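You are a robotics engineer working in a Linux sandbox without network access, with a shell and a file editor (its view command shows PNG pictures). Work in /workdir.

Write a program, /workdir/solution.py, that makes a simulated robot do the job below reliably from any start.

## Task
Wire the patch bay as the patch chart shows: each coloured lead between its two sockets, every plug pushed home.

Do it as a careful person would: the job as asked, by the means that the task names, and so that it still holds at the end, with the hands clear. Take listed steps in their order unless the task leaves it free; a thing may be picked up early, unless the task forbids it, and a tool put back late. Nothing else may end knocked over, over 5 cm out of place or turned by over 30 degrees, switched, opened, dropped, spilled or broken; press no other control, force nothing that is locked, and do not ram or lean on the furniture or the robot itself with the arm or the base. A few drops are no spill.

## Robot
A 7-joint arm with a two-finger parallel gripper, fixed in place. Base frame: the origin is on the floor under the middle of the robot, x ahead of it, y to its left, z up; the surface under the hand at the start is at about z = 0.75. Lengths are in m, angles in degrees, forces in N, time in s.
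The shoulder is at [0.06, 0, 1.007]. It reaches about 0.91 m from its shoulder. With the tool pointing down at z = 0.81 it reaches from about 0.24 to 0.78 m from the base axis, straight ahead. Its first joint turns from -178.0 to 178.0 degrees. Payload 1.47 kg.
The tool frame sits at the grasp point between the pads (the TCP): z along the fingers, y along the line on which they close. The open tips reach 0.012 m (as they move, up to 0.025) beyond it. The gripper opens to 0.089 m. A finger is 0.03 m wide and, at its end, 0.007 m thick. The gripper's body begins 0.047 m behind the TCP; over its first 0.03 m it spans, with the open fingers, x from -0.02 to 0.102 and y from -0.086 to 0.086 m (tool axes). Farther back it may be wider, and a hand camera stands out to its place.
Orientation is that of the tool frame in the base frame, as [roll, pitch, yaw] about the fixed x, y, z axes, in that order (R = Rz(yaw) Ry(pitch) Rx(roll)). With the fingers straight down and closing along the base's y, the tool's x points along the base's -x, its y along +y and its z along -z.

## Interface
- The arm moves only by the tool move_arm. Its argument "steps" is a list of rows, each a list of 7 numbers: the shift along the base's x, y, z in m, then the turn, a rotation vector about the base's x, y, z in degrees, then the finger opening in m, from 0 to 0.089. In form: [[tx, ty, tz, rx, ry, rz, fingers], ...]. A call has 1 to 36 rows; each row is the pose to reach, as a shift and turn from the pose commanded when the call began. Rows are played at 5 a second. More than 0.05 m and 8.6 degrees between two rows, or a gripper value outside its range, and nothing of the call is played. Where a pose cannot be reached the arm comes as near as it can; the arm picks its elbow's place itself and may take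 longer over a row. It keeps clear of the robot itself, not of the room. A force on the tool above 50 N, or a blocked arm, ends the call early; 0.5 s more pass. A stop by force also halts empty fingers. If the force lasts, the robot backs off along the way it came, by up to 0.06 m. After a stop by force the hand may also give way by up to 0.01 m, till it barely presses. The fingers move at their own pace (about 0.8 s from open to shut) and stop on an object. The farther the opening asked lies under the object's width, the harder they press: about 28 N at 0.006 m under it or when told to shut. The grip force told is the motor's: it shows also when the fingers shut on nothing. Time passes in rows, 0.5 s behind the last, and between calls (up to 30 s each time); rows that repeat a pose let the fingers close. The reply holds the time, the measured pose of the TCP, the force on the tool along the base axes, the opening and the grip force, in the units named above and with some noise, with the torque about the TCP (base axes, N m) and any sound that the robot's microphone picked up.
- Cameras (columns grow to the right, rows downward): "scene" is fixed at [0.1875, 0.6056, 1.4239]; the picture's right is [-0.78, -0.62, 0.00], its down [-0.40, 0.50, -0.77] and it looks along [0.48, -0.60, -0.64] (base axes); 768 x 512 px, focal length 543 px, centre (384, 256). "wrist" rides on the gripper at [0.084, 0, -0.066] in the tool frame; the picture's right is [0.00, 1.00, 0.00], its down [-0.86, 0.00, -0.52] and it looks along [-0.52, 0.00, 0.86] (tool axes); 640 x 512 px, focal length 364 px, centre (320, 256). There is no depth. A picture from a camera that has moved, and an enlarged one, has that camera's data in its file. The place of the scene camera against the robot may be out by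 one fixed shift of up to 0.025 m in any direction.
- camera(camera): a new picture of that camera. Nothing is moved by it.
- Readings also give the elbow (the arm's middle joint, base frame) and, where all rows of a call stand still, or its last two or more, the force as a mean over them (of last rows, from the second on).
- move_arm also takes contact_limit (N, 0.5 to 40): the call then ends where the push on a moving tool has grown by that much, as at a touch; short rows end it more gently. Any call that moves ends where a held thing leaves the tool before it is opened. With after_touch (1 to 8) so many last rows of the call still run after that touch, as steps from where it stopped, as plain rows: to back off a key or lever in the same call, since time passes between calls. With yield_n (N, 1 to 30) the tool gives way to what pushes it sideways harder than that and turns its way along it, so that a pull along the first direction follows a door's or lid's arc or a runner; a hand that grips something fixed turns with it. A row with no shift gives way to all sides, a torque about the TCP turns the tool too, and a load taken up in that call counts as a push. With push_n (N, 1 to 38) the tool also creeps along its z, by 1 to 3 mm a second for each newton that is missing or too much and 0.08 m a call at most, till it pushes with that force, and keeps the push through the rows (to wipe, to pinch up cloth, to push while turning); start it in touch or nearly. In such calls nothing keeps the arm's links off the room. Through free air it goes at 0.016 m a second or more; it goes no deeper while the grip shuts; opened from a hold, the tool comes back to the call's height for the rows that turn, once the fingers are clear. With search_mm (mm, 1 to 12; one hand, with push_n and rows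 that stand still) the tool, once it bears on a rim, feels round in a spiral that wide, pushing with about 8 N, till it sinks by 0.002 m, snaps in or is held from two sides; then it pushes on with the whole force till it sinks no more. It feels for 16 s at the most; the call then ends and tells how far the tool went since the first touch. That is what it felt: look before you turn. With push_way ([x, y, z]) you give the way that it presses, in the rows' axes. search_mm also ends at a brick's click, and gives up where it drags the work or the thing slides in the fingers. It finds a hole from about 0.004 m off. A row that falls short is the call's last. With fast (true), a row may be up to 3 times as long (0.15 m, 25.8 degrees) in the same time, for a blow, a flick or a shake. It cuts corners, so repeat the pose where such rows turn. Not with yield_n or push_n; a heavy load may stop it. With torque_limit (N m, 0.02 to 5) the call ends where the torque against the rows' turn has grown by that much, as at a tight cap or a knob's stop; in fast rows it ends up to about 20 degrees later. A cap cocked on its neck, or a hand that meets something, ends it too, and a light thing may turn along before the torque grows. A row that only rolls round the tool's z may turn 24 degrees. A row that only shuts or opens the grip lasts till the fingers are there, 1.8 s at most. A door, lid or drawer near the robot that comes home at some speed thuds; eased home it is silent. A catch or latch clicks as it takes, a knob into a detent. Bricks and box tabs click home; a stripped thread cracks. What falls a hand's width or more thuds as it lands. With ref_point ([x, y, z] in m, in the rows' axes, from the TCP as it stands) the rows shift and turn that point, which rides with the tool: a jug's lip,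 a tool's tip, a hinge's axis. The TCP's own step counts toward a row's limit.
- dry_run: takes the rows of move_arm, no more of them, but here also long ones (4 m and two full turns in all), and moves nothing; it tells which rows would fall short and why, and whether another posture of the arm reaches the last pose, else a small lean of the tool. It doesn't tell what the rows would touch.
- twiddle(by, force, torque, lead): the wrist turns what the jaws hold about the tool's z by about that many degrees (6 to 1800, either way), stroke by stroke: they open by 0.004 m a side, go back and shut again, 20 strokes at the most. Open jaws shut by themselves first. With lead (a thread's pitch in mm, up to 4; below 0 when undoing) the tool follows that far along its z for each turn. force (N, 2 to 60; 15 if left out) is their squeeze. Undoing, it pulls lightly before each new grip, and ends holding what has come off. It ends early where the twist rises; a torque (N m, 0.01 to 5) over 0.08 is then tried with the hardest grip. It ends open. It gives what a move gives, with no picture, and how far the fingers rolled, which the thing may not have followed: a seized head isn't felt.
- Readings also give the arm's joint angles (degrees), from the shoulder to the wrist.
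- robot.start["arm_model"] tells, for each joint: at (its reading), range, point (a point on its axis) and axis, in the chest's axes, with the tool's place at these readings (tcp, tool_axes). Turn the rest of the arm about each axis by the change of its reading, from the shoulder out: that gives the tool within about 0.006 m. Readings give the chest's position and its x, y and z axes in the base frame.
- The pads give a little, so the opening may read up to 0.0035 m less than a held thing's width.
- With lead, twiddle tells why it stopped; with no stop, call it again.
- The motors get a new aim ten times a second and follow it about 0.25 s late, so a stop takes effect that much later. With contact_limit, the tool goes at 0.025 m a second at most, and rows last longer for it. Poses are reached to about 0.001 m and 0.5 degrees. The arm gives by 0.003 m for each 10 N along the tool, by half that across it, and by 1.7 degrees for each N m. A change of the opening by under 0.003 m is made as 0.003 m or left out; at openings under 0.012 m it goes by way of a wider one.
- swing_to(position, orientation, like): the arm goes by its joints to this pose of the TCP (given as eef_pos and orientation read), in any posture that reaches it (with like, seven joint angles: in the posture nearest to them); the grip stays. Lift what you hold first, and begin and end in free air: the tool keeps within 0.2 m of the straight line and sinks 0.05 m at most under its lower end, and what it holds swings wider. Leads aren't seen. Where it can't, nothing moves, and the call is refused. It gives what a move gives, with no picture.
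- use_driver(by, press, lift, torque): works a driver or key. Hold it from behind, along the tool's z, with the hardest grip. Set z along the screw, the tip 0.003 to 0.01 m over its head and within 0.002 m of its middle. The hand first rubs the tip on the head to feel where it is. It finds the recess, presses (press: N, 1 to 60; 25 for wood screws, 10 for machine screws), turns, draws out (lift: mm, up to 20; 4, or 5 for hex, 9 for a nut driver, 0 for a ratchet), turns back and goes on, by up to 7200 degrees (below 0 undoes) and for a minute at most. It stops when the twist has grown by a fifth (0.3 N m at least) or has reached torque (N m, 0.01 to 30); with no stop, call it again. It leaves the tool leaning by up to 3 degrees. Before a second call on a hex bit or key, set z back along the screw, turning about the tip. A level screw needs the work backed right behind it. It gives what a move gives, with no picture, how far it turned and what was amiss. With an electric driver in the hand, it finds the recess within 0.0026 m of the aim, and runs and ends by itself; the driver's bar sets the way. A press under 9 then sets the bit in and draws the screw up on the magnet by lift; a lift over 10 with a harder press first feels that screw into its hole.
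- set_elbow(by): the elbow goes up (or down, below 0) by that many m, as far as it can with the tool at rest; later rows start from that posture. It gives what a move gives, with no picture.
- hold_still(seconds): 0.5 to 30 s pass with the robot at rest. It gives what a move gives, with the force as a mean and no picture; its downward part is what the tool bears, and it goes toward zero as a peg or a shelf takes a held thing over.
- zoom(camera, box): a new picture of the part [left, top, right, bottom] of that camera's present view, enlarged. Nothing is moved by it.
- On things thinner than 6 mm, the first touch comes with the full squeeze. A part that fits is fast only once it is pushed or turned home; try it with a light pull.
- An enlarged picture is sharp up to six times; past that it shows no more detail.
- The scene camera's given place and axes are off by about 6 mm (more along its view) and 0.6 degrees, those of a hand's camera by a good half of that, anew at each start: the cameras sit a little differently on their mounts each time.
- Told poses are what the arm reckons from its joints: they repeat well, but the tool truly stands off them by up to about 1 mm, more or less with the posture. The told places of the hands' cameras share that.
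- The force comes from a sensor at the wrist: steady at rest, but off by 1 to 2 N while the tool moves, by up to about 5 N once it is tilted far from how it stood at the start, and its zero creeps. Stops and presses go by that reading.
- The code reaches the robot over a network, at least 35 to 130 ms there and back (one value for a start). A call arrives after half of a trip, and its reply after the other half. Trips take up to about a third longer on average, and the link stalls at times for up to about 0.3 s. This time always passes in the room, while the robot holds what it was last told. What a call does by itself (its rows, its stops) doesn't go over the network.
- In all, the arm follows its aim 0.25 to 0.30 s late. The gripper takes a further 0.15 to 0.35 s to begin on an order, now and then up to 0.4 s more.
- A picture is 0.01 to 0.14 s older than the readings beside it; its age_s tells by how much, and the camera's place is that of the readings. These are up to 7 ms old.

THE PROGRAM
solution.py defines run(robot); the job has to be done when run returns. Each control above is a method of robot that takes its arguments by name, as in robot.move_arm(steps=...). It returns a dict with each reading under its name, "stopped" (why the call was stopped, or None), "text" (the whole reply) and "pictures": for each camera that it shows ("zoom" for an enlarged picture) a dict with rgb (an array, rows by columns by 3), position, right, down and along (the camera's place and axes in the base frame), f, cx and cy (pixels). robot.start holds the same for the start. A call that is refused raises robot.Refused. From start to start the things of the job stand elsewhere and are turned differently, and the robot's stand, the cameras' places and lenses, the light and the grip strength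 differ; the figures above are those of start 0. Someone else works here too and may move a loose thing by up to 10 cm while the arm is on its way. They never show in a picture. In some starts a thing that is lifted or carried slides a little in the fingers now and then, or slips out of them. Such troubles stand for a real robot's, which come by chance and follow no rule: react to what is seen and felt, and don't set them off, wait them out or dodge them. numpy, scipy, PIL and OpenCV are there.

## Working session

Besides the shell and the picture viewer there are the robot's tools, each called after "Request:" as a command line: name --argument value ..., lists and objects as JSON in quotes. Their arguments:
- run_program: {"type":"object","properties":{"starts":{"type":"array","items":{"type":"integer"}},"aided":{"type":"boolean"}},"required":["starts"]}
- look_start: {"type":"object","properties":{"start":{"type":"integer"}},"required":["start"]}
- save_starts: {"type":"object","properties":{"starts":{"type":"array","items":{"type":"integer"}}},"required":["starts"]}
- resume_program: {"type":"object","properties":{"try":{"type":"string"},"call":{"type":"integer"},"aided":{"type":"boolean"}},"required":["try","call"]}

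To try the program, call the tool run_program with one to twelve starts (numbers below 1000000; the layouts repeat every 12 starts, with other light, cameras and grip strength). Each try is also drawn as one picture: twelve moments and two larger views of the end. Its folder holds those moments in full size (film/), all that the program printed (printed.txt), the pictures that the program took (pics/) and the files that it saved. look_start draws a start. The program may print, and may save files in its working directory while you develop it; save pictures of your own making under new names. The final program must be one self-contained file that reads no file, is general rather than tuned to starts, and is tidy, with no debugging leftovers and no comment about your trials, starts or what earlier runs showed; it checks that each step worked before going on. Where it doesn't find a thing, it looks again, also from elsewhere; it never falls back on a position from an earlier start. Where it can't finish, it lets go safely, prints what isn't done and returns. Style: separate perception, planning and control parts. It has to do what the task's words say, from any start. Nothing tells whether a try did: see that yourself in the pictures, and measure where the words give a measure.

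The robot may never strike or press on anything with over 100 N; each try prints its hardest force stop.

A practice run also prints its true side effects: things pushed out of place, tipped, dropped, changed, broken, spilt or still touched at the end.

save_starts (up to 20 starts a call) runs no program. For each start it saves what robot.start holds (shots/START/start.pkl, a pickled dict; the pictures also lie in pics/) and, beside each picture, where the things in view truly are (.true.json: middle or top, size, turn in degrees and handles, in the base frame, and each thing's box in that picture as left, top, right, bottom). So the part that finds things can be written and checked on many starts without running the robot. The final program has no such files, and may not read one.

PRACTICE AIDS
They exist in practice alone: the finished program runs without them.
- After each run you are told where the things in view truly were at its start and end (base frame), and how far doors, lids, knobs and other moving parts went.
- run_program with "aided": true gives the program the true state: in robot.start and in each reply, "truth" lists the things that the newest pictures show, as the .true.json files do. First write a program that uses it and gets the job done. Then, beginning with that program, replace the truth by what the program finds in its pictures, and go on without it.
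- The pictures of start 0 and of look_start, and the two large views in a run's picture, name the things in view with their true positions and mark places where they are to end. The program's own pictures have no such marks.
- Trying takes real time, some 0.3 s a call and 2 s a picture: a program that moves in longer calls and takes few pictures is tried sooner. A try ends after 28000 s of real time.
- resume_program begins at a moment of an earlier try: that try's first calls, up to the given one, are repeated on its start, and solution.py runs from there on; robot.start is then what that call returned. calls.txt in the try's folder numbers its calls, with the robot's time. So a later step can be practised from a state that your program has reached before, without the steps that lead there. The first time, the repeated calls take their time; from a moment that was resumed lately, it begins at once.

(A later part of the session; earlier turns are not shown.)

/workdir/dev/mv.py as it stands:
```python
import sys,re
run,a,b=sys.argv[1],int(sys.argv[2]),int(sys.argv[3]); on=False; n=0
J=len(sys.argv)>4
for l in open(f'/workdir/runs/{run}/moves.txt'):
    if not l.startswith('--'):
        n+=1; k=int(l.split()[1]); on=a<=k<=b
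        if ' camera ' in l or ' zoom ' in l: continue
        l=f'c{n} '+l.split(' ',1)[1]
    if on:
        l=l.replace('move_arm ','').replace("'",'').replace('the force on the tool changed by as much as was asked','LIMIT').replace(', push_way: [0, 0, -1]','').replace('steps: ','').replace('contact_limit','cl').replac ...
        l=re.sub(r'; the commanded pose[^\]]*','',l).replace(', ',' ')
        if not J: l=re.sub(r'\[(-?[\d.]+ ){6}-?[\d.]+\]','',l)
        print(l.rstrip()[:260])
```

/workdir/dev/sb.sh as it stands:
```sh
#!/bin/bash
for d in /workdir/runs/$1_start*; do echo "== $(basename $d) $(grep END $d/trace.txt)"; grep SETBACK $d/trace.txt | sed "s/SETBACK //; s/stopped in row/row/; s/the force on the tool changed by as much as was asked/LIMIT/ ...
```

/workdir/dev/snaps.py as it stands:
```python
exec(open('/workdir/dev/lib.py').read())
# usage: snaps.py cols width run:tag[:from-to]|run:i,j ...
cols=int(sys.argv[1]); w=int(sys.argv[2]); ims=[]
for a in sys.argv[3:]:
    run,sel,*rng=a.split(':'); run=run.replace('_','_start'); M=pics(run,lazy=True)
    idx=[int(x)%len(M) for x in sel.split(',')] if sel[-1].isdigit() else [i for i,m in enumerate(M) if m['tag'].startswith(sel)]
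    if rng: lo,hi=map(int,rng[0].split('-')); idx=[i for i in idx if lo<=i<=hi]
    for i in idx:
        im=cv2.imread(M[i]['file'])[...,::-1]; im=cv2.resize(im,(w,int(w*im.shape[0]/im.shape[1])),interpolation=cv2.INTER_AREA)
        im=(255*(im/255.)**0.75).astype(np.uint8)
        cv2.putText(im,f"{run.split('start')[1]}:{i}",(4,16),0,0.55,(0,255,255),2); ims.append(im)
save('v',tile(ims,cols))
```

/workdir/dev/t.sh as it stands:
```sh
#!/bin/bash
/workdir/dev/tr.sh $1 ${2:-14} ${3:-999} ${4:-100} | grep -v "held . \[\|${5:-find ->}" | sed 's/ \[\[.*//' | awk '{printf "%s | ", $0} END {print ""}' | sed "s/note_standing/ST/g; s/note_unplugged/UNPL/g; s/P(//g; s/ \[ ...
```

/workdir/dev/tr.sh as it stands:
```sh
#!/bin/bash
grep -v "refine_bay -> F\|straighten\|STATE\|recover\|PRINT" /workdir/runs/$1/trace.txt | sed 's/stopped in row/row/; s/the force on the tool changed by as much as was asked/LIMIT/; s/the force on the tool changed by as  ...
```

Request:
run_program --starts '[60,61,62,63,64,65,66,67,68,69,70,71]' --aided true

```text
start 60: the program ran to its end; ended at 1661 s after 650 calls; force stops 0; side effects: none; picture: runs/025_start60/film.png
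truly, at the start (base frame, m): green patch lead middle [0.607, 0.322, 0.753]; green plug middle [0.488, 0.347, 0.757], turned -91.0 degrees; green plug middle [0.487, 0.301, 0.757], turned -91.0 degrees; white patch lead middle [0.589, 0.223, 0.753]; white plug middle [0.468, 0.245, 0.757], turned -89.0 degrees; white plug middle [0.469, 0.199, 0.757], turned -89.0 degrees; red patch lead middle [0.81, 0.153, 0.753]; red plug middle [0.695, 0.193, 0.757], turned -98.0 degrees; red plug middle [0.688, 0.148, 0.757], turned -98.0 degrees; blue patch lead middle [0.669, -0.28, 0.753]; blue plug middle [0.549, -0.256, 0.757], turned -90.0 degrees; blue plug middle [0.549, -0.302, 0.757], turned -90.0 degrees; yellow patch lead middle [0.711, -0.361, 0.754]; yellow plug middle [0.592, -0.334, 0.757], turned -92.0 degrees; yellow plug middle [0.591, -0.38, 0.757], turned -92.0 degrees; purple patch lead middle [0.589, -0.38, 0.753]
truly, at the end (base frame, m): green patch lead middle [0.59, -0.05, 0.879]; green plug middle [0.658, -0.04, 0.813], turned 174.0 degrees; green plug middle [0.601, 0.039, 0.813], turned -164.0 degrees; white patch lead middle [0.608, -0.145, 0.89]; white plug middle [0.65, -0.112, 0.813], turned 170.0 degrees; white plug middle [0.589, -0.068, 0.813], turned -87.0 degrees; red patch lead middle [0.81, 0.153, 0.753]; red plug middle [0.695, 0.193, 0.757], turned -98.0 degrees; red plug middle [0.688, 0.148, 0.757], turned -98.0 degrees; blue patch lead middle [0.6, -0.182, 0.886]; blue plug middle [0.646, -0.147, 0.813], turned 174.0 degrees; blue plug middle [0.585, -0.104, 0.813], turned -100.0 degrees; yellow patch lead middle [0.559, 0.015, 0.837]; yellow plug middle [0.667, 0.031, 0.813], turned 128.0 degrees; yellow plug middle [0.451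, 0.115, 0.758], turned -138.0 degrees; purple patch lead middle [0.63, -0.142, 0.924]
cut short
9 home 5 setbacks

start 61: the program ran to its end; ended at 1467 s after 570 calls; force stops 0; side effects: none; picture: runs/025_start61/film.png
truly, at the start (base frame, m): green patch lead middle [0.55, 0.426, 0.753]; green plug middle [0.435, 0.385, 0.757], turned -60.0 degrees; green plug middle [0.458, 0.346, 0.757], turned -60.0 degrees; white patch lead middle [0.765, 0.256, 0.753]; white plug middle [0.653, 0.304, 0.757], turned -102.0 degrees; white plug middle [0.643, 0.259, 0.757], turned -102.0 degrees; red patch lead middle [0.518, 0.136, 0.753]; red plug middle [0.411, 0.134, 0.757], turned -97.0 degrees; red plug middle [0.405, 0.089, 0.757], turned -97.0 degrees; blue patch lead middle [0.697, -0.282, 0.753]; blue plug middle [0.58, -0.246, 0.757], turned -97.0 degrees; blue plug middle [0.575, -0.291, 0.757], turned -97.0 degrees; yellow patch lead middle [0.569, -0.403, 0.753]; yellow plug middle [0.471, -0.333, 0.757], turned -118.0 degrees; yellow plug middle [0.449, -0.374, 0.757], turned -118.0 degrees; purple patch lead middle [0.724, -0.445, 0.753]
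truly, at the end (base frame, m): green patch lead middle [0.55, 0.426, 0.753]; green plug middle [0.435, 0.385, 0.757], turned -60.0 degrees; green plug middle [0.458, 0.346, 0.757], turned -60.0 degrees; white patch lead middle [0.544, -0.131, 0.889]; white plug middle [0.605, -0.094, 0.813], turned -172.0 degrees; white plug middle [0.538, -0.061, 0.813], turned -161.0 degrees; red patch lead middle [0.455, -0.433, 0.758]; red plug middle [0.333, -0.451, 0.757], turned -85.0 degrees; red plug middle [0.392, -0.533, 0.757], turned -79.0 degrees; blue patch lead middle [0.564, -0.174, 0.885]; blue plug middle [0.607, -0.13, 0.813], turned -178.0 degrees; blue plug middle [0.539, -0.097, 0.813], turned -98.0 degrees; yellow patch lead middle [0.569, -0.403, 0.753]; yellow plug middle [0.471, -0.333, 0.757], turned -118.0 degrees; yellow plug middle [0.449, -0.373, 0.757], turned -118.0 degrees; purple patch lead middle [0.379, 0.54, 0.769]
cut short
4 home 5 setbacks

start 62: the program ran to its end; ended at 1774 s after 681 calls; force stops 0; side effects: none; picture: runs/025_start62/film.png
truly, at the start (base frame, m): green patch lead middle [0.526, 0.388, 0.753]; green plug middle [0.427, 0.419, 0.757], turned -119.0 degrees; green plug middle [0.405, 0.379, 0.757], turned -119.0 degrees; white patch lead middle [0.782, 0.339, 0.753]; white plug middle [0.67, 0.387, 0.757], turned -104.0 degrees; white plug middle [0.659, 0.343, 0.757], turned -104.0 degrees; red patch lead middle [0.592, 0.354, 0.753]; red plug middle [0.478, 0.308, 0.757], turned -57.0 degrees; red plug middle [0.503, 0.27, 0.757], turned -57.0 degrees; blue patch lead middle [0.691, -0.164, 0.753]; blue plug middle [0.571, -0.142, 0.757], turned -90.0 degrees; blue plug middle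 [0.572, -0.188, 0.757], turned -90.0 degrees; yellow patch lead middle [0.654, -0.278, 0.753]; yellow plug middle [0.535, -0.252, 0.757], turned -91.0 degrees; yellow plug middle [0.534, -0.298, 0.757], turned -91.0 degrees; purple patch lead middle [0.754, -0.283, 0.756]
truly, at the end (base frame, m): green patch lead middle [0.549, 0.046, 0.885]; green plug middle [0.589, 0.077, 0.813], turned -157.0 degrees; green plug middle [0.509, 0.134, 0.813], turned -124.0 degrees; white patch lead middle [0.576, -0.041, 0.886]; white plug middle [0.604, 0.007, 0.813], turned -167.0 degrees; white plug middle [0.532, 0.028, 0.813], turned -113.0 degrees; red patch lead middle [0.592, 0.353, 0.753]; red plug middle [0.478, 0.308, 0.757], turned -57.0 degrees; red plug middle [0.503, 0.27, 0.757], turned -57.0 degrees; blue patch lead middle [0.577, -0.079, 0.879]; blue plug middle [0.611, -0.028, 0.813], turned -177.0 degrees; blue plug middle [0.539, -0.007, 0.813], turned -112.0 degrees; yellow patch lead middle [0.482, 0.096, 0.838]; yellow plug middle [0.574, 0.148, 0.813], turned 145.0 degrees; yellow plug middle [0.352, 0.154, 0.758], turned -119.0 degrees; purple patch lead middle [0.596, -0.03, 0.923]
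cut short
9 home 5 setbacks

start 63: the program ran to its end; ended at 954 s after 378 calls; force stops 0; side effects: none; picture: runs/025_start63/film.png
truly, at the start (base frame, m): green patch lead middle [0.539, 0.253, 0.756]; green plug middle [0.452, 0.337, 0.757], turned -123.0 degrees; green plug middle [0.424, 0.297, 0.757], turned -122.0 degrees; white patch lead middle [0.514, 0.224, 0.755]; white plug middle [0.398, 0.183, 0.757], turned -58.0 degrees; white plug middle [0.422, 0.144, 0.757], turned -61.0 degrees; red patch lead middle [0.707, 0.158, 0.753]; red plug middle [0.589, 0.189, 0.757], turned -94.0 degrees; red plug middle [0.586, 0.144, 0.757], turned -94.0 degrees; blue patch lead middle [0.535, -0.198, 0.753]; blue plug middle [0.426, -0.143, 0.757], turned -106.0 degrees; blue plug middle [0.414, -0.188, 0.757], turned -106.0 degrees; yellow patch lead middle [0.743, -0.328, 0.753]; yellow plug middle [0.622, -0.337, 0.757], turned -75.0 degrees; yellow plug middle [0.634, -0.382, 0.757], turned -75.0 degrees; purple patch lead middle [0.633, -0.527, 0.753]
truly, at the end (base frame, m): green patch lead middle [0.539, 0.253, 0.756]; green plug middle [0.452, 0.337, 0.757], turned -123.0 degrees; green plug middle [0.424, 0.297, 0.757], turned -122.0 degrees; white patch lead middle [0.514, 0.224, 0.755]; white plug middle [0.398, 0.183, 0.757], turned -58.0 degrees; white plug middle [0.422, 0.144, 0.757], turned -61.0 degrees; red patch lead middle [0.707, 0.158, 0.753]; red plug middle [0.589, 0.189, 0.757], turned -94.0 degrees; red plug middle [0.586, 0.144, 0.757], turned -94.0 degrees; blue patch lead middle [0.205, -0.4, 0.615]; yellow patch lead middle [0.743, -0.328, 0.753]; yellow plug middle [0.622, -0.337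, 0.757], turned -75.0 degrees; yellow plug middle [0.634, -0.382, 0.757], turned -75.0 degrees; purple patch lead middle [0.633, -0.527, 0.753]; purple plug middle [0.533, -0.458, 0.757], turned -114.0 degrees; purple plug middle [0.514, -0.5, 0.757], turned -114.0 degrees
cut short
0 home 5 setbacks

start 64: the program ran to its end; ended at 1762 s after 697 calls; force stops 0; side effects: none; picture: runs/025_start64/film.png
truly, at the start (base frame, m): green patch lead middle [0.528, 0.325, 0.753]; green plug middle [0.419, 0.271, 0.757], turned -53.0 degrees; green plug middle [0.447, 0.234, 0.757], turned -53.0 degrees; white patch lead middle [0.734, 0.291, 0.753]; white plug middle [0.615, 0.317, 0.757], turned -91.0 degrees; white plug middle [0.614, 0.271, 0.757], turned -91.0 degrees; red patch lead middle [0.76, 0.185, 0.753]; red plug middle [0.66, 0.219, 0.757], turned -86.0 degrees; red plug middle [0.663, 0.173, 0.757], turned -86.0 degrees; blue patch lead middle [0.759, -0.23, 0.753]; blue plug middle [0.643, -0.267, 0.757], turned -62.0 degrees; blue plug middle [0.665, -0.307, 0.757], turned -62.0 degrees; yellow patch lead middle [0.627, -0.37, 0.753]; yellow plug middle [0.527, -0.3, 0.757], turned -114.0 degrees; yellow plug middle [0.508, -0.342, 0.757], turned -114.0 degrees; purple patch lead middle [0.621, -0.452, 0.753]
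truly, at the end (base frame, m): green patch lead middle [0.542, -0.041, 0.867]; green plug middle [0.615, -0.036, 0.813], turned 130.0 degrees; green plug middle [0.557, 0.042, 0.813], turned -140.0 degrees; white patch lead middle [0.566, -0.148, 0.879]; white plug middle [0.608, -0.108, 0.813], turned 177.0 degrees; white plug middle [0.546, -0.066, 0.813], turned -170.0 degrees; red patch lead middle [0.76, 0.185, 0.753]; red plug middle [0.66, 0.219, 0.757], turned -86.0 degrees; red plug middle [0.663, 0.173, 0.757], turned -86.0 degrees; blue patch lead middle [0.561, -0.179, 0.848]; blue plug middle [0.604, -0.144, 0.813], turned 175.0 degrees; blue plug middle [0.542, -0.101, 0.813], turned -124.0 degrees; yellow patch lead middle [0.518, 0.014, 0.83]; yellow plug middle [0.622, 0.035, 0.813], turned 170.0 degrees; yellow plug middle [0.403, 0.114, 0.758], turned -136.0 degrees; purple patch lead middle [0.588, -0.139, 0.924]
cut short
9 home 5 setbacks

start 65: the program ran to its end; ended at 1705 s after 663 calls; force stops 0; side effects: none; picture: runs/025_start65/film.png
truly, at the start (base frame, m): green patch lead middle [0.536, 0.313, 0.753]; green plug middle [0.421, 0.272, 0.757], turned -60.0 degrees; green plug middle [0.444, 0.232, 0.757], turned -60.0 degrees; white patch lead middle [0.756, 0.281, 0.753]; white plug middle [0.635, 0.295, 0.757], turned -86.0 degrees; white plug middle [0.638, 0.249, 0.757], turned -86.0 degrees; red patch lead middle [0.671, 0.17, 0.753]; red plug middle [0.554, 0.205, 0.757], turned -96.0 degrees; red plug middle [0.55, 0.16, 0.757], turned -96.0 degrees; blue patch lead middle [0.771, -0.27, 0.753]; blue plug middle [0.649, -0.266, 0.757], turned -81.0 degrees; blue plug middle [0.657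, -0.312, 0.757], turned -81.0 degrees; yellow patch lead middle [0.591, -0.312, 0.753]; yellow plug middle [0.483, -0.252, 0.757], turned -92.0 degrees; yellow plug middle [0.481, -0.297, 0.757], turned -92.0 degrees; purple patch lead middle [0.648, -0.498, 0.753]
truly, at the end (base frame, m): green patch lead middle [0.522, -0.032, 0.905]; green plug middle [0.583, -0.021, 0.813], turned -170.0 degrees; green plug middle [0.513, 0.047, 0.813], turned -161.0 degrees; white patch lead middle [0.551, -0.134, 0.892]; white plug middle [0.587, -0.093, 0.813], turned -178.0 degrees; white plug middle [0.519, -0.061, 0.813], turned -130.0 degrees; red patch lead middle [0.671, 0.17, 0.753]; red plug middle [0.554, 0.205, 0.757], turned -96.0 degrees; red plug middle [0.55, 0.16, 0.757], turned -96.0 degrees; blue patch lead middle [0.548, -0.172, 0.888]; blue plug middle [0.589, -0.129, 0.813], turned -170.0 degrees; blue plug middle [0.521, -0.097, 0.813], turned -123.0 degrees; yellow patch lead middle [0.468, 0.056, 0.836]; yellow plug middle [0.578, 0.051, 0.813], turned 163.0 degrees; yellow plug middle [0.371, 0.094, 0.757], turned 59.0 degrees; purple patch lead middle [0.56, -0.125, 0.927]
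cut short
9 home 5 setbacks

start 66: the program ran to its end; ended at 1502 s after 603 calls; force stops 0; side effects: none; picture: runs/025_start66/film.png
truly, at the start (base frame, m): green patch lead middle [0.717, 0.452, 0.753]; green plug middle [0.599, 0.42, 0.757], turned -64.0 degrees; green plug middle [0.62, 0.378, 0.757], turned -64.0 degrees; white patch lead middle [0.56, 0.287, 0.755]; white plug middle [0.445, 0.292, 0.759], turned 79.0 degrees; white plug middle [0.445, 0.252, 0.757], turned 113.0 degrees; red patch lead middle [0.562, 0.211, 0.753]; red plug middle [0.446, 0.171, 0.757], turned -62.0 degrees; red plug middle [0.467, 0.137, 0.757], turned -63.0 degrees; blue patch lead middle [0.6, -0.25, 0.753]; blue plug middle [0.48, -0.224, 0.757], turned -88.0 degrees; blue plug middle [0.481, -0.27, 0.757], turned -88.0 degrees; yellow patch lead middle [0.651, -0.407, 0.753]; yellow plug middle [0.55, -0.339, 0.757], turned -114.0 degrees; yellow plug middle [0.532, -0.381, 0.757], turned -111.0 degrees; purple patch lead middle [0.719, -0.474, 0.757]
truly, at the end (base frame, m): green patch lead middle [0.606, -0.061, 0.88]; green plug middle [0.67, -0.045, 0.813], turned 176.0 degrees; green plug middle [0.604, 0.027, 0.813], turned -136.0 degrees; white patch lead middle [0.619, -0.154, 0.877]; white plug middle [0.67, -0.117, 0.813], turned -14.0 degrees; white plug middle [0.604, -0.081, 0.813], turned -1.0 degrees; red patch lead middle [0.562, 0.211, 0.753]; red plug middle [0.446, 0.171, 0.757], turned -62.0 degrees; red plug middle [0.467, 0.137, 0.757], turned -63.0 degrees; blue patch lead middle [0.624, -0.196, 0.881]; blue plug middle [0.67, -0.153, 0.813], turned 172.0 degrees; blue plug middle [0.604, -0.117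, 0.813], turned -111.0 degrees; yellow patch lead middle [0.569, -0.017, 0.838]; yellow plug middle [0.67, 0.027, 0.813], turned -179.0 degrees; yellow plug middle [0.432, 0.046, 0.758], turned -119.0 degrees; purple patch lead middle [0.604, -0.13, 0.912]
cut short
9 home 5 setbacks

start 67: the program ran to its end; ended at 1421 s after 572 calls; force stops 0; side effects: none; picture: runs/025_start67/film.png
truly, at the start (base frame, m): green patch lead middle [0.524, 0.421, 0.753]; green plug middle [0.408, 0.4, 0.757], turned -77.0 degrees; green plug middle [0.418, 0.356, 0.757], turned -77.0 degrees; white patch lead middle [0.69, 0.379, 0.753]; white plug middle [0.57, 0.404, 0.757], turned -91.0 degrees; white plug middle [0.569, 0.358, 0.757], turned -91.0 degrees; red patch lead middle [0.592, 0.278, 0.753]; red plug middle [0.47, 0.29, 0.757], turned -85.0 degrees; red plug middle [0.474, 0.244, 0.757], turned -85.0 degrees; blue patch lead middle [0.749, -0.177, 0.753]; blue plug middle [0.649, -0.155, 0.757], turned -94.0 degrees; blue plug middle [0.646, -0.201, 0.757], turned -94.0 degrees; yellow patch lead middle [0.601, -0.242, 0.753]; yellow plug middle [0.479, -0.242, 0.757], turned -78.0 degrees; yellow plug middle [0.488, -0.287, 0.757], turned -78.0 degrees; purple patch lead middle [0.703, -0.385, 0.753]
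truly, at the end (base frame, m): green patch lead middle [0.53, 0.05, 0.89]; green plug middle [0.585, 0.065, 0.813], turned -177.0 degrees; green plug middle [0.521, 0.139, 0.813], turned -134.0 degrees; white patch lead middle [0.542, -0.046, 0.887]; white plug middle [0.582, -0.007, 0.813], turned -172.0 degrees; white plug middle [0.518, 0.031, 0.813], turned -115.0 degrees; red patch lead middle [0.592, 0.278, 0.753]; red plug middle [0.47, 0.29, 0.757], turned -85.0 degrees; red plug middle [0.474, 0.244, 0.757], turned -85.0 degrees; blue patch lead middle [0.534, -0.077, 0.867]; blue plug middle [0.581, -0.043, 0.813], turned -177.0 degrees; blue plug middle [0.516, -0.005, 0.813], turned -172.0 degrees; yellow patch lead middle [0.491, 0.109, 0.835]; yellow plug middle [0.587, 0.137, 0.813], turned -175.0 degrees; yellow plug middle [0.377, 0.198, 0.758], turned -126.0 degrees; purple patch lead middle [0.555, -0.039, 0.925]
cut short
9 home 5 setbacks

start 68: the program ran to its end; ended at 1842 s after 702 calls; force stops 0; side effects: none; picture: runs/025_start68/film.png
truly, at the start (base frame, m): green patch lead middle [0.61, 0.433, 0.753]; green plug middle [0.491, 0.407, 0.757], turned -67.0 degrees; green plug middle [0.509, 0.365, 0.757], turned -67.0 degrees; white patch lead middle [0.579, 0.26, 0.753]; white plug middle [0.458, 0.28, 0.757], turned -88.0 degrees; white plug middle [0.46, 0.234, 0.757], turned -88.0 degrees; red patch lead middle [0.697, 0.204, 0.753]; red plug middle [0.575, 0.199, 0.757], turned -77.0 degrees; red plug middle [0.585, 0.154, 0.757], turned -77.0 degrees; blue patch lead middle [0.644, -0.244, 0.753]; blue plug middle [0.523, -0.255, 0.757], turned -74.0 degrees; blue plug middle [0.536,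 -0.299, 0.757], turned -74.0 degrees; yellow patch lead middle [0.694, -0.349, 0.753]; yellow plug middle [0.572, -0.346, 0.757], turned -81.0 degrees; yellow plug middle [0.579, -0.391, 0.757], turned -81.0 degrees; purple patch lead middle [0.702, -0.422, 0.753]
truly, at the end (base frame, m): green patch lead middle [0.506, -0.053, 0.884]; green plug middle [0.572, -0.033, 0.813], turned -175.0 degrees; green plug middle [0.502, 0.036, 0.813], turned -162.0 degrees; white patch lead middle [0.514, -0.143, 0.888]; white plug middle [0.575, -0.105, 0.813], turned -178.0 degrees; white plug middle [0.507, -0.072, 0.813], turned -156.0 degrees; red patch lead middle [0.697, 0.204, 0.753]; red plug middle [0.575, 0.199, 0.757], turned -77.0 degrees; red plug middle [0.585, 0.154, 0.757], turned -77.0 degrees; blue patch lead middle [0.537, -0.182, 0.894]; blue plug middle [0.576, -0.141, 0.813], turned -175.0 degrees; blue plug middle [0.509, -0.108, 0.813], turned -90.0 degrees; yellow patch lead middle [0.476, -0.006, 0.843]; yellow plug middle [0.568, 0.039, 0.813], turned -177.0 degrees; yellow plug middle [0.363, 0.071, 0.758], turned -129.0 degrees; purple patch lead middle [0.431, -0.398, 0.758]
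cut short
7 home 5 setbacks

start 69: the program ran to its end; ended at 1517 s after 627 calls; force stops 0; side effects: none; picture: runs/025_start69/film.png
truly, at the start (base frame, m): green patch lead middle [0.7, 0.326, 0.753]; green plug middle [0.58, 0.303, 0.757], turned -68.0 degrees; green plug middle [0.598, 0.26, 0.757], turned -68.0 degrees; white patch lead middle [0.648, 0.157, 0.753]; white plug middle [0.536, 0.207, 0.757], turned -103.0 degrees; white plug middle [0.526, 0.162, 0.757], turned -103.0 degrees; red patch lead middle [0.541, -0.031, 0.753]; red plug middle [0.452, 0.052, 0.757], turned -122.0 degrees; red plug middle [0.427, 0.014, 0.757], turned -122.0 degrees; blue patch lead middle [0.523, -0.304, 0.754]; blue plug middle [0.452, -0.245, 0.757], turned -67.0 degrees; blue plug middle [0.47, -0.287, 0.757], turned -67.0 degrees; yellow patch lead middle [0.553, -0.436, 0.753]; yellow plug middle [0.441, -0.387, 0.757], turned -103.0 degrees; yellow plug middle [0.431, -0.432, 0.757], turned -103.0 degrees; purple patch lead middle [0.604, -0.516, 0.753]
truly, at the end (base frame, m): green patch lead middle [0.587, -0.158, 0.881]; green plug middle [0.652, -0.145, 0.813], turned -178.0 degrees; green plug middle [0.589, -0.071, 0.813], turned -169.0 degrees; white patch lead middle [0.613, -0.254, 0.897]; white plug middle [0.65, -0.217, 0.813], turned -172.0 degrees; white plug middle [0.585, -0.179, 0.813], turned -154.0 degrees; red patch lead middle [0.338, 0.573, 0.765]; red plug middle [0.317, 0.582, 0.757], turned -76.0 degrees; red plug middle [0.302, 0.71, 0.757], turned 176.0 degrees; blue patch lead middle [0.562, -0.242, 0.843]; blue plug middle [0.648, -0.253, 0.813], turned 176.0 degrees; blue plug middle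 [0.584, -0.215, 0.813], turned 165.0 degrees; yellow patch lead middle [0.556, -0.106, 0.84]; yellow plug middle [0.655, -0.073, 0.813], turned 168.0 degrees; yellow plug middle [0.445, -0.017, 0.758], turned -134.0 degrees; purple patch lead middle [0.616, -0.245, 0.928]
cut short
9 home 5 setbacks

start 70: the program ran to its end; ended at 1535 s after 616 calls; force stops 0; side effects: none; picture: runs/025_start70/film.png
truly, at the start (base frame, m): green patch lead middle [0.55, 0.406, 0.753]; green plug middle [0.461, 0.49, 0.757], turned -123.0 degrees; green plug middle [0.436, 0.451, 0.757], turned -123.0 degrees; white patch lead middle [0.639, 0.323, 0.754]; white plug middle [0.543, 0.395, 0.757], turned -121.0 degrees; white plug middle [0.52, 0.355, 0.757], turned -121.0 degrees; red patch lead middle [0.735, 0.25, 0.753]; red plug middle [0.617, 0.283, 0.757], turned -95.0 degrees; red plug middle [0.613, 0.237, 0.757], turned -95.0 degrees; blue patch lead middle [0.67, -0.164, 0.753]; blue plug middle [0.549, -0.151, 0.757], turned -85.0 degrees; blue plug middle [0.553, -0.197, 0.757], turned -85.0 degrees; yellow patch lead middle [0.568, -0.262, 0.753]; yellow plug middle [0.453, -0.221, 0.757], turned -99.0 degrees; yellow plug middle [0.446, -0.266, 0.757], turned -99.0 degrees; purple patch lead middle [0.786, -0.299, 0.753]
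truly, at the end (base frame, m): green patch lead middle [0.536, 0.051, 0.877]; green plug middle [0.606, 0.064, 0.813], turned 173.0 degrees; green plug middle [0.536, 0.131, 0.813], turned -112.0 degrees; white patch lead middle [0.578, -0.052, 0.889]; white plug middle [0.611, -0.008, 0.813], turned -162.0 degrees; white plug middle [0.543, 0.023, 0.813], turned -153.0 degrees; red patch lead middle [0.735, 0.25, 0.753]; red plug middle [0.617, 0.283, 0.757], turned -95.0 degrees; red plug middle [0.613, 0.237, 0.757], turned -95.0 degrees; blue patch lead middle [0.573, -0.088, 0.886]; blue plug middle [0.613, -0.044, 0.813], turned -175.0 degrees; blue plug middle [0.545, -0.012, 0.813], turned -120.0 degrees; yellow patch lead middle [0.498, 0.114, 0.833]; yellow plug middle [0.601, 0.136, 0.813], turned -175.0 degrees; yellow plug middle [0.385, 0.214, 0.758], turned -135.0 degrees; purple patch lead middle [0.583, -0.04, 0.927]
cut short
9 home 5 setbacks

start 71: the program ran to its end; ended at 1617 s after 645 calls; force stops 0; side effects: none; picture: runs/025_start71/film.png
truly, at the start (base frame, m): green patch lead middle [0.571, 0.238, 0.753]; green plug middle [0.475, 0.314, 0.757], turned -117.0 degrees; green plug middle [0.454, 0.273, 0.757], turned -117.0 degrees; white patch lead middle [0.734, 0.271, 0.753]; white plug middle [0.629, 0.333, 0.757], turned -110.0 degrees; white plug middle [0.614, 0.29, 0.757], turned -110.0 degrees; red patch lead middle [0.599, 0.084, 0.753]; red plug middle [0.488, 0.136, 0.757], turned -104.0 degrees; red plug middle [0.477, 0.091, 0.757], turned -104.0 degrees; blue patch lead middle [0.822, -0.175, 0.753]; blue plug middle [0.708, -0.217, 0.757], turned -59.0 degrees; blue plug middle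 [0.732, -0.257, 0.757], turned -59.0 degrees; yellow patch lead middle [0.671, -0.219, 0.753]; yellow plug middle [0.549, -0.224, 0.757], turned -77.0 degrees; yellow plug middle [0.559, -0.269, 0.757], turned -77.0 degrees; purple patch lead middle [0.604, -0.346, 0.753]
truly, at the end (base frame, m): green patch lead middle [0.619, 0.014, 0.88]; green plug middle [0.687, 0.027, 0.813], turned 175.0 degrees; green plug middle [0.624, 0.101, 0.813], turned -169.0 degrees; white patch lead middle [0.618, -0.076, 0.886]; white plug middle [0.684, -0.045, 0.813], turned -175.0 degrees; white plug middle [0.62, -0.006, 0.813], turned -167.0 degrees; red patch lead middle [0.467, 0.483, 0.764]; red plug middle [0.375, 0.551, 0.757], turned -98.0 degrees; red plug middle [0.331, 0.451, 0.757], turned -95.0 degrees; blue patch lead middle [0.638, -0.12, 0.884]; blue plug middle [0.682, -0.081, 0.813], turned 172.0 degrees; blue plug middle [0.618, -0.042, 0.813], turned -102.0 degrees; yellow patch lead middle [0.59, 0.071, 0.836]; yellow plug middle [0.69, 0.099, 0.813], turned -164.0 degrees; yellow plug middle [0.474, 0.161, 0.758], turned -132.0 degrees; purple patch lead middle [0.664, -0.076, 0.926]
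cut short
9 home 5 setbacks
```

```bash
cd /workdir && dev/sb.sh 025 170; dev/t.sh 025_start67 85 999 170
```

```text
== 025_start60 #174 END 9 home 5 setbacks 1660.6
#123 row 18: LIMIT [insert] x3
#146 row 17: LIMIT [insert] x2
== 025_start61 #147 END 4 home 5 setbacks 1467.1
#83 row 15: LIMIT [insert] 
#90 row 13: LIMIT [insert] 
#107 the sockets are not where they were [insert, enter, take_aim, needed] 
#138 no room to grasp the plug [pick_up, close_in, needed] 
#146 a pose is out of reach [move_lead, lay, move, play] 
== 025_start62 #184 END 9 home 5 setbacks 1773.8
#133 row 18: LIMIT [insert] 
#139 row 17: LIMIT [insert] 
#150 row 18: LIMIT [insert] 
#156 row 17: LIMIT [insert] 
#183 row 18: LIMIT [insert] 
== 025_start63 #97 END 0 home 5 setbacks 954.2
#42 no room to grasp the plug [insert, pick_up, close_in, needed] 
#59 the plug is not where it was [insert, pick_up, close_in, needed] 
#82 no room to grasp the plug [insert, pick_up, close_in, needed] 
#88 no room to grasp the plug [pick_up, close_in, needed] 
#96 a pose is out of reach [move_lead, lay, move, play] 
== 025_start64 #201 END 9 home 5 setbacks 1761.7
#88 the plug does not show between the fingers [insert, enter, take_aim, check_hold] x2
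#149 the plug has fallen out of the socket [insert, _press, press_home, grasp_standing] 
#194 row 17: LIMIT [insert] x2
== 025_start65 #180 END 9 home 5 setbacks 1705.3
#128 row 19: LIMIT [insert] x2
#146 row 21: LIMIT [insert] 
#152 row 19: LIMIT [insert] 
#179 row 9: LIMIT [insert] 
== 025_start66 #168 END 9 home 5 setbacks 1501.9
#82 row 16: LIMIT [insert] 
#141 row 18: LIMIT [insert] 
#148 row 17: LIMIT [insert] 
#159 row 19: LIMIT [insert] 
#167 row 16: LIMIT [insert] 
== 025_start67 #160 END 9 home 5 setbacks 1421.2
#32 the plug is not where it was [pick_up, close_in, needed] 
#74 row 4: LIMIT [insert, _press, press_home, grasp_standing, move_until_touch] 
#142 row 16: LIMIT [insert] x2
#159 row 17: LIMIT [insert] 
== 025_start68 #183 END 7 home 5 setbacks 1841.8
#77 row 15: LIMIT [insert] 
#84 row 14: LIMIT [insert] 
#95 row 15: LIMIT [insert] 
#101 row 16: LIMIT [insert] 
#182 row 18: LIMIT [insert] 
== 025_start69 #160 END 9 home 5 setbacks 1516.8
#17 a pose is out of reach [move_lead, lay, move, play] 
#136 row 17: LIMIT [insert] x3
#159 row 16: LIMIT [insert] 
== 025_start70 #168 END 9 home 5 setbacks 1535.1
#68 a pose is out of reach [move_lead, lay, move, play] 
#144 row 19: LIMIT [insert] 
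#150 row 17: LIMIT [insert] x3
== 025_start71 #170 END 9 home 5 setbacks 1617.1
#88 row 16: LIMIT [insert] x3
#163 row 17: LIMIT [insert] 
#169 row 16: LIMIT [insert] 
#90 ST 4 purple 0.011 | #91 HEIGHT 4 0.5 | #93 insert purple 15 [0.357 0.057 0.757] az148 dr-0 | #99 ST 15 purple 0.012 | #100 HEIGHT 15 1.4 | #102 move_lead green [0.405 0.353 0.756] az-168 dr-0 | #107 insert green 3 [0.407 0.154 0.756] az83 dr-0 | #113 ST 3 green 0.011 | #114 HEIGHT 3 -0.3 0.813 | #116 insert green 9 [0.378 0.121 0.756] az127 dr0 | #122 ST 9 green 0.011 | #123 HEIGHT 9 0.3 0.813 | #125 move_lead yellow [0.479 -0.288 0.758] az-168 dr-0 | #130 insert yellow 1 [0.400 0.214 0.758] az89 dr-2 | #136 ST 1 yellow 0.011 | #137 HEIGHT 1 0.2 0.813 | #139 insert yellow 10 [0.393 0.196 0.760] az126 dr-4 | #142 SETBACK row 16: LIMIT [insert, move] | #143 put_down | #143 find_bay | #145 insert yellow 10 [0.385 0.241 0.758] az123 dr-1 | #148 SETBACK row 16: LIMIT [insert, move] | #149 put_down | #149 find_bay | #154 put_down | #156 insert yellow 10 [0.368 0.206 0.758] az132 dr-0 | #159 SETBACK row 17: LIMIT [insert, move] | #160 put_down | #160 END 9 home 5 setbacks 1421.2 | 
```

```bash
cd /workdir && python3 dev/mv.py 025_start67 141 143 | cut -c1-220; python3 dev/snaps.py 4 480 025_67:snap:100-145 025_70:snap:125-146 && echo ok
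```

```text
c490 141 {4} [0.4179 0.1612 0.8107] [-180.0 -33.0 124.1] [-0.2 -0.1 -0.2] 0.026  [mf: [-0.51 0.12 -0.68]]
c492 142 {14 cl: 5} [0.4068 0.1767 0.7815] [-179.9 -33.0 124.1] [-0.6 -0.7 -0.3] 0.026
c493 142 {3} [0.4068 0.1767 0.7814] [-179.9 -33.0 124.1] [-0.6 -0.4 -0.3] 0.014  [mf: [-0.4 -0.46 -0.46]]
c494 142 {18 cl: 7} [0.5189 0.1551 0.8903] [179.9 33.1 88.1] [-1.2 1.7 0.7] 0.014  ["stopped in row 16: LIMIT]
-- SETBACK stopped in row 16: LIMIT [insert move]
-- PRINT Setback: stopped in row 16: LIMIT.
-- recover
-- put_down
c496 143 {13 cl: 7} [0.3689 0.2392 0.7909] [179.9 -44.2 118.1] [0.0 -0.3 -0.2] 0.014
c497 143 {5 cl: 5} [0.3684 0.239 0.7786] [180.0 -44.2 118.1] [-0.7 -1.1 1.3] 0.014
c498 143 {3} [0.3684 0.239 0.7786] [180.0 -44.2 118.1] [-0.5 -0.8 0.1] 0.0256  [mf: [-0.39 -0.87 0.26]]
c499 143 {7 cl: 8} [0.3885 0.2021 0.8212] [179.9 -44.2 118.1] [0.0 -0.8 -0.1] 0.0256
c500 143 {7 cl: 8} [0.4081 0.1653 0.8652] [180.0 -44.2 118.1] [-0.5 -0.7 0.0] 0.0256
c501 143 {5 cl: 8} [0.4076 0.1656 1.0589] [180.0 -44.1 118.1] [-0.2 -0.2 -0.4] 0.0256
c502 143 {16} [0.4411 -0.0008 1.0783] [-179.9 -20.4 -0.2] [-0.6 0.3 0.6] 0.0256
c503 143 {1} [0.4411 -0.0007 1.0785] [180.0 -20.5 0.0] [-0.2 0.4 0.4] 0.0256  [mf: [-0.44 0.4 0.57]]
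-- STATE 503
c504 143 {1} [0.4411 -0.0007 1.0785] [-179.9 -20.5 0.0] [-0.7 0.6 0.7] 0.0256  [mf: [-0.42 0.4 0.55]]
-- find_bay
c505 143 {4} [0.5005 -0.0008 1.119] [-179.7 -35.0 -0.2] [-0.6 -0.1 0.8] 0.0256  [mf: [-0.18 0.08 1.05]]
c506 143 {3} [0.5004 -0.0008 1.1189] [-179.7 -35.1 -0.2] [-0.7 0.2 0.8] 0.0888  [mf: [-0.74 0.04 0.79]]
ok
```

View /workdir/tmp/v.png

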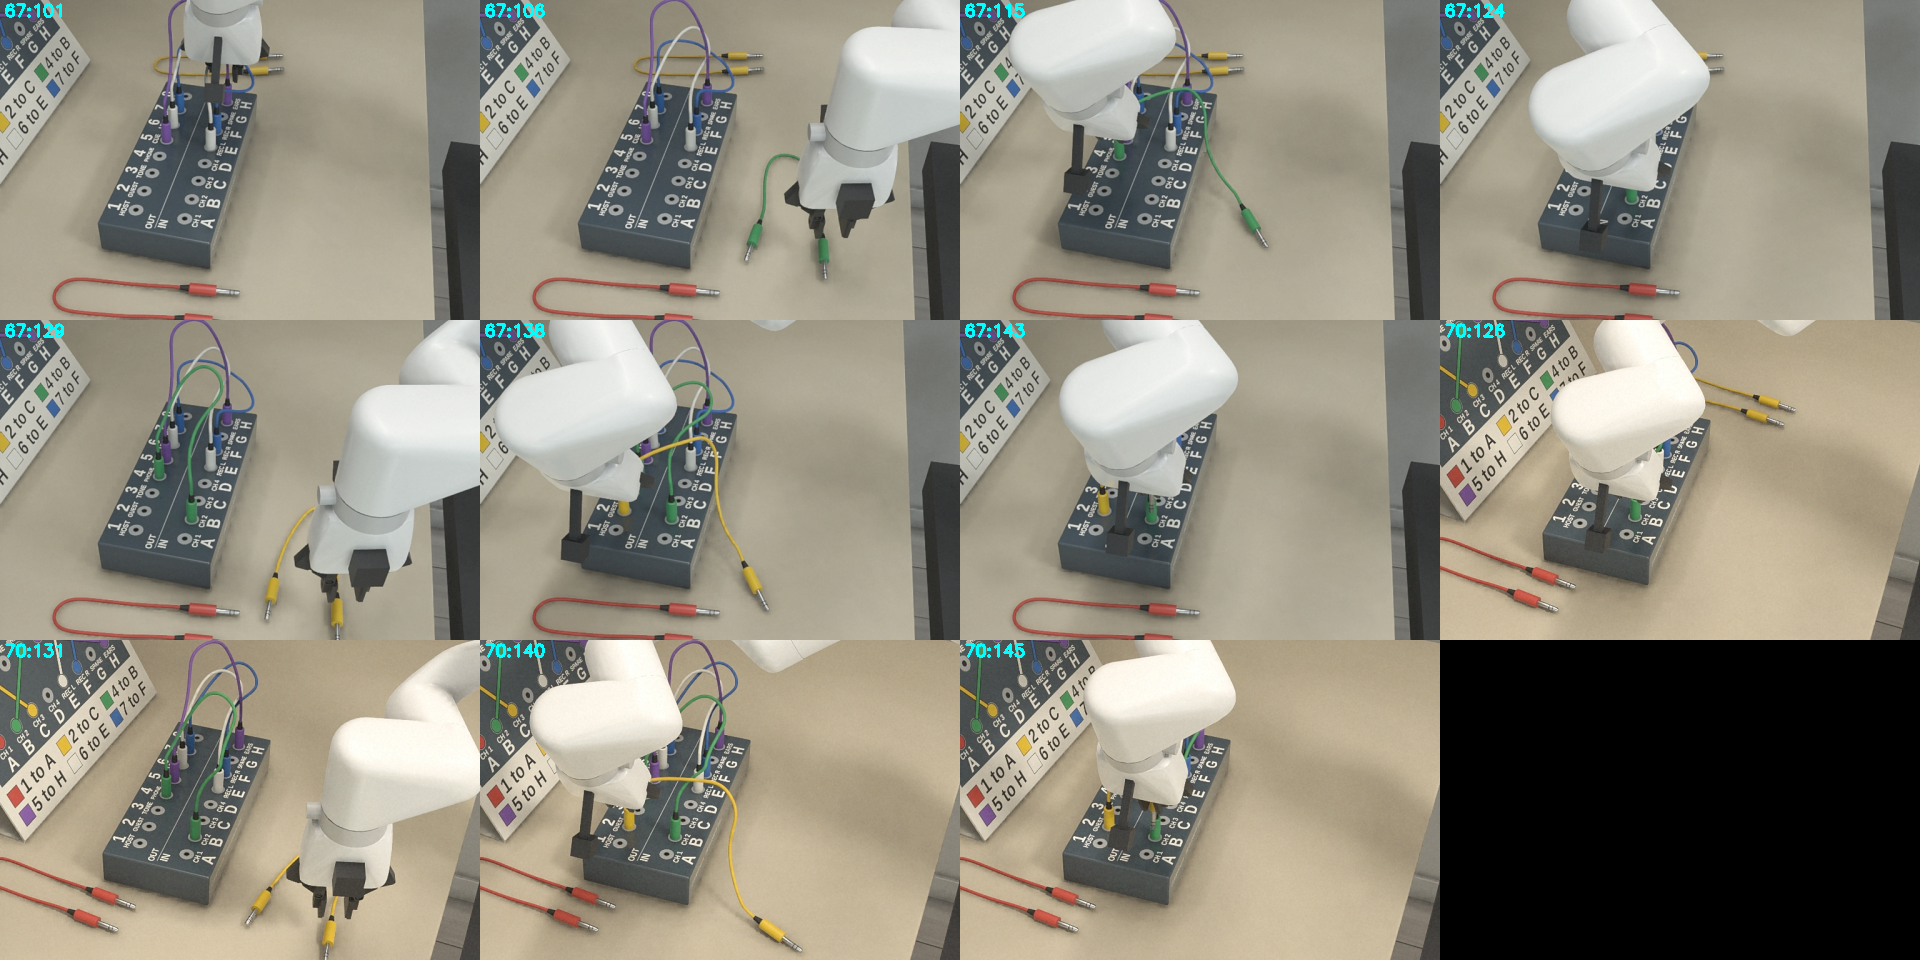

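```bash
cd /workdir && dev/t.sh 025_start63 14 999 170; dev/t.sh 025_start61 70 999 170;  python3 dev/snaps.py 4 480 025_63:snap && echo ok
```

```text
#14 move_lead blue [0.405 -0.187 0.756] az164 dr-0 | #17 draw_out [0.515 -0.216 0.756] | #18 find_bay | #20 move_lead blue [0.359 -0.036 0.756] az97 dr-1 | #25 insert blue 6 [0.352 -0.012 0.756] az93 dr0 | #31 ST 6 blue 0.011 | #32 HEIGHT 6 -0.1 0.813 | #37 put_down | #39 insert blue 13 [0.442 -0.107 0.756] az76 dr0 | #42 SETBACK no room to grasp the plug [insert, pick_up, close_in, needed] | #43 find_bay | #45 unplug 6 | #45 UNPL 6 | #47 insert blue 6 [0.428 -0.013 0.756] az96 dr-0 | #53 ST 6 blue 0.011 | #54 HEIGHT 6 0.2 0.813 | #56 insert blue 13 [0.450 -0.065 0.756] az92 dr-0 | #59 SETBACK the plug is not where it was [insert, pick_up, close_in, needed] | #60 find_bay | #62 unplug 6 | #62 UNPL 6 | #64 insert blue 6 [0.423 -0.011 0.756] az84 dr-1 | #70 ST 6 blue 0.011 | #71 HEIGHT 6 0.0 0.813 | #76 put_down | #78 insert blue 13 [0.419 -0.048 0.756] az86 dr-0 | #82 SETBACK no room to grasp the plug [insert, pick_up, close_in, needed] | #83 find_bay | #88 SETBACK no room to grasp the plug [pick_up, close_in, needed] | #89 find_bay | #91 unplug 6 | #91 UNPL 6 | #93 move_lead blue [0.405 -0.019 0.756] az135 dr0 | #96 SETBACK a pose is out of reach [move_lead, move_lead, lay, move, play] | #97 put_down | #97 END 0 home 5 setbacks 954.2 | 
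#71 insert purple 4 [0.411 0.015 0.756] az94 dr-0 | #77 ST 4 purple 0.011 | #78 HEIGHT 4 -0.1 | #80 insert purple 15 [0.398 -0.000 0.757] az136 dr-0 | #83 SETBACK row 15: LIMIT [insert, move] | #84 put_down | #84 find_bay | #86 insert purple 15 [0.435 -0.045 0.763] az120 dr25 | #90 SETBACK row 13: LIMIT [insert, move] | #91 put_down | #91 find_bay | #96 put_down | #101 put_down | #103 insert purple 15 [0.427 -0.055 0.762] az123 dr22 | #107 refine_bay -> None | #107 SETBACK the sockets are not where they were [insert, enter, take_aim, needed] | #108 put_down | #108 find_bay | #113 put_down | #115 unplug 4 | #115 UNPL 4 | #117 move_lead purple [0.407 -0.008 0.756] az144 dr0 | #122 move_lead purple [0.269 0.007 0.756] az108 dr-0 | #127 insert purple 4 [0.327 0.021 0.756] az103 dr0 | #133 ST 4 purple 0.011 | #134 HEIGHT 4 -0.1 | #138 SETBACK no room to grasp the plug [pick_up, close_in, needed] | #139 find_bay | #141 unplug 4 | #141 UNPL 4 | #143 move_lead purple [0.334 -0.012 0.766] az169 dr-18 | #146 SETBACK a pose is out of reach [move_lead, move_lead, lay, move, play] | #147 put_down | #147 END 4 home 5 setbacks 1467.1 | 
ok
```

View /workdir/tmp/v.png

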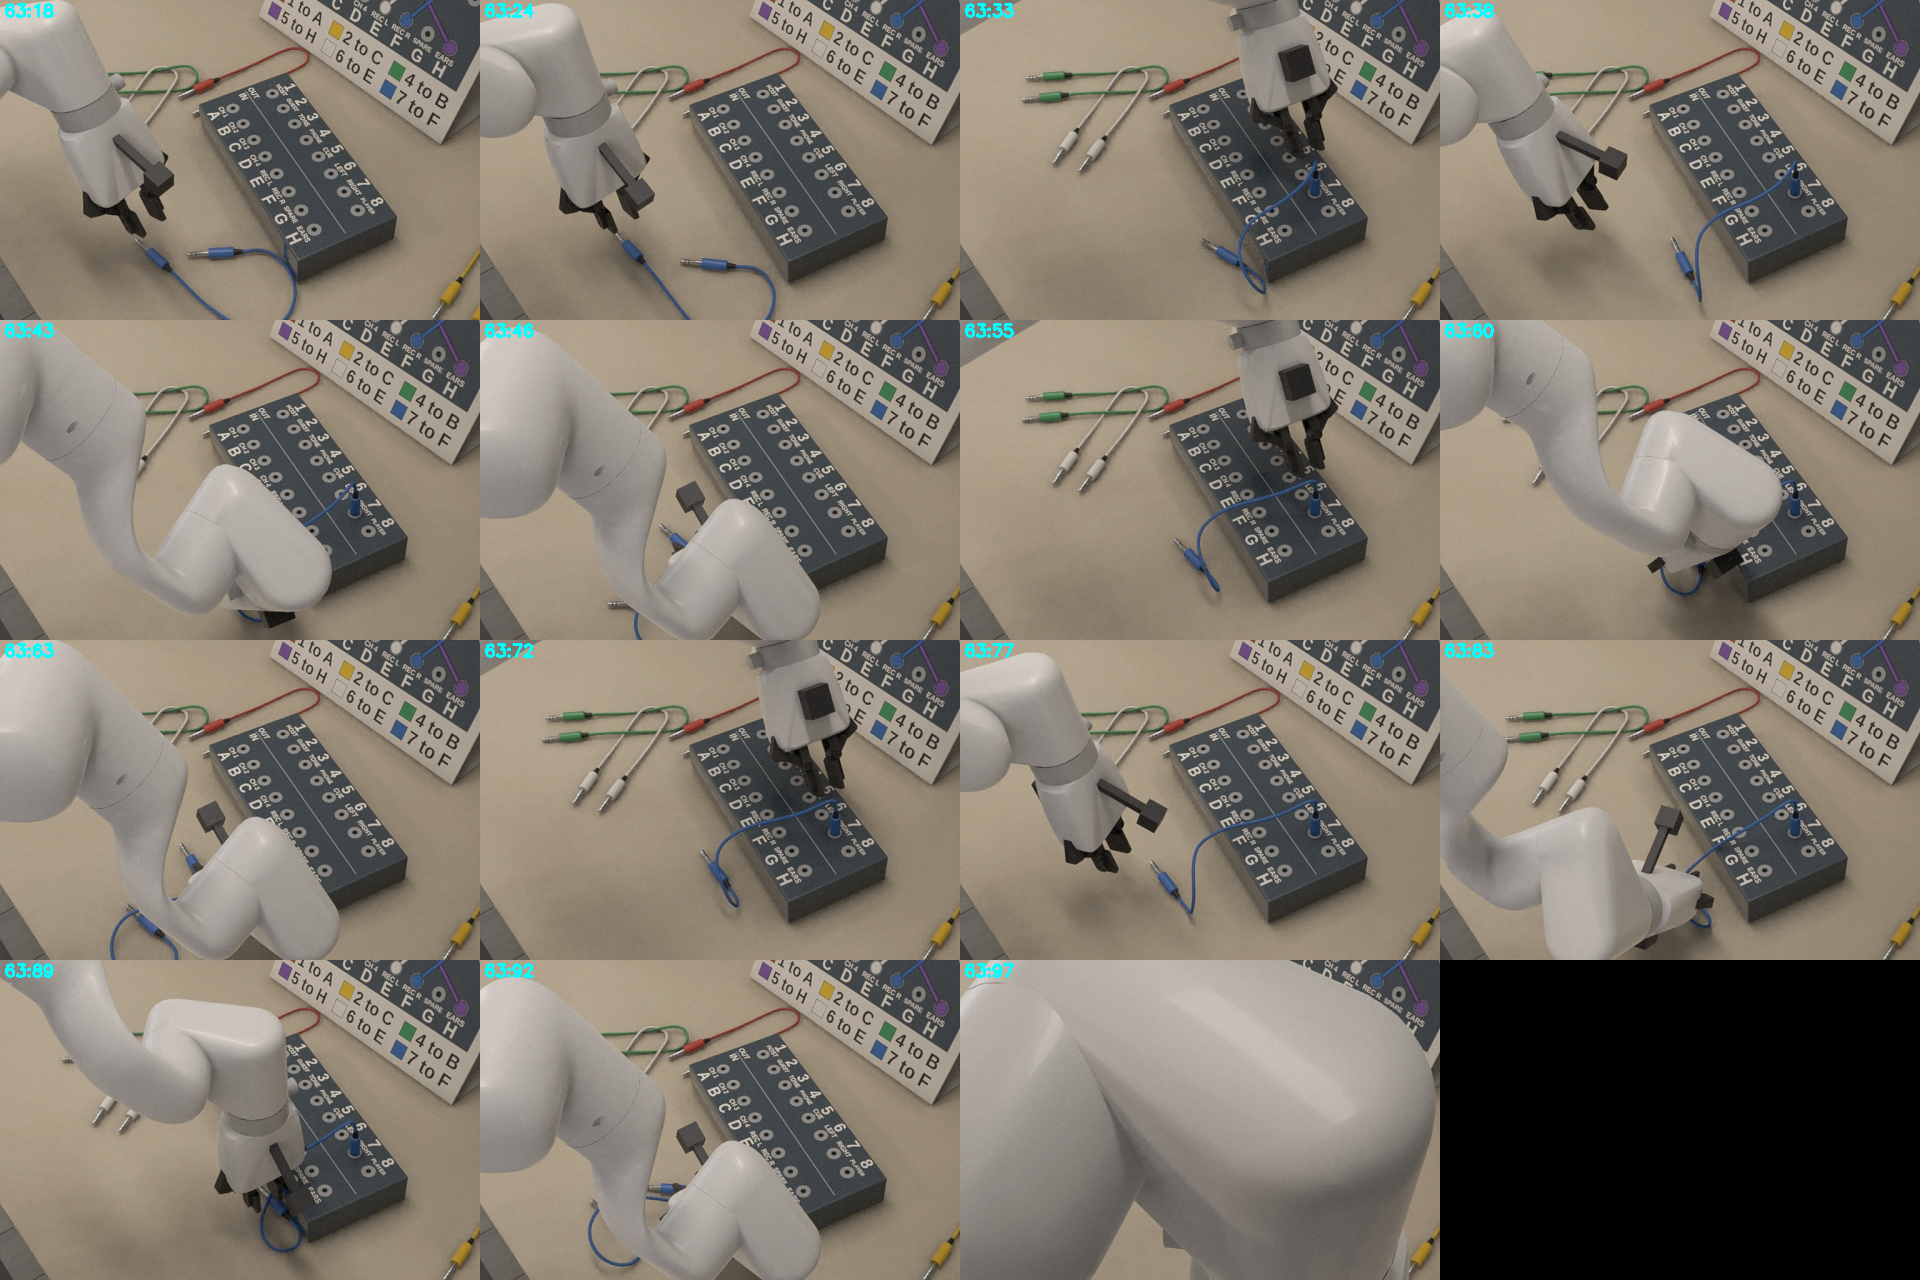

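```bash
cd /workdir && python3 dev/mv.py 025_start63 39 42 | cut -c1-150; python3 dev/mv.py 025_start63 79 82 | cut -c1-150;  python3 dev/snaps.py 4 480 025_63:39,40,41,42,56,57,58,59,79,80,81,82 && echo ok
```

```text
--    refine_bay -> F([ 0.5895 -0.0547  0.8052] -10.2)
--    find -> [P([ 0.4427 -0.1071  0.756 ] az76 dr0 [1.01])]
-- insert blue 13 P([ 0.4427 -0.1071  0.756 ] az76 dr0 [1.01])
-- straighten H([ 0.426 -0.175  1.06 ] 76 20)
c149 39 swing_to {position: [0.426 -0.175 1.06] like:  orientation: [-180.0 -20.0 76.477]} [0.4266 -0.1753 1.0596] [-179.9 -20.2 76.3] [-0.4 -0.2 -0.1
c150 39 {3} [0.4265 -0.175 1.0596] [-179.9 -20.2 76.3] [-0.3 -0.1 -0.3] 0.026  [mf: [-0.26 -0.18 -0.21]]
c151 39 {7} [0.3972 -0.1668 0.8743] [179.9 -19.6 76.6] [-0.1 -0.2 -0.4] 0.026  [mf: [-0.16 -0.34 -0.89]]
c153 40 {4} [0.4556 -0.181 0.8738] [179.9 -19.6 76.6] [-0.3 -0.1 -0.1] 0.026  [mf: [0.18 -0.19 -0.1]]
c155 41 {4} [0.431 -0.1507 0.8093] [179.6 -34.2 76.5] [-0.4 -0.3 -0.2] 0.026  [mf: [-0.29 -0.01 -0.39]]
-- SETBACK no room to grasp the plug [insert pick_up close_in needed]
c307 79 {4} [0.4428 -0.1565 0.8425] [-179.8 -48.1 86.6] [-0.2 -0.2 -0.3] 0.0264  [mf: [0.27 -0.26 -0.33]]
c309 80 {4} [0.4157 -0.103 0.8017] [180.0 -48.1 87.1] [-0.2 -0.3 -0.5] 0.0264  [mf: [-0.1 -0.34 -0.61]]
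c311 81 {13} [0.437 -0.1132 0.8016] [-179.9 -47.7 31.9] [0.3 -0.6 -0.2] 0.0264  [mf: [0.66 -0.58 -0.75]]
-- SETBACK no room to grasp the plug [insert pick_up close_in needed]
ok
```

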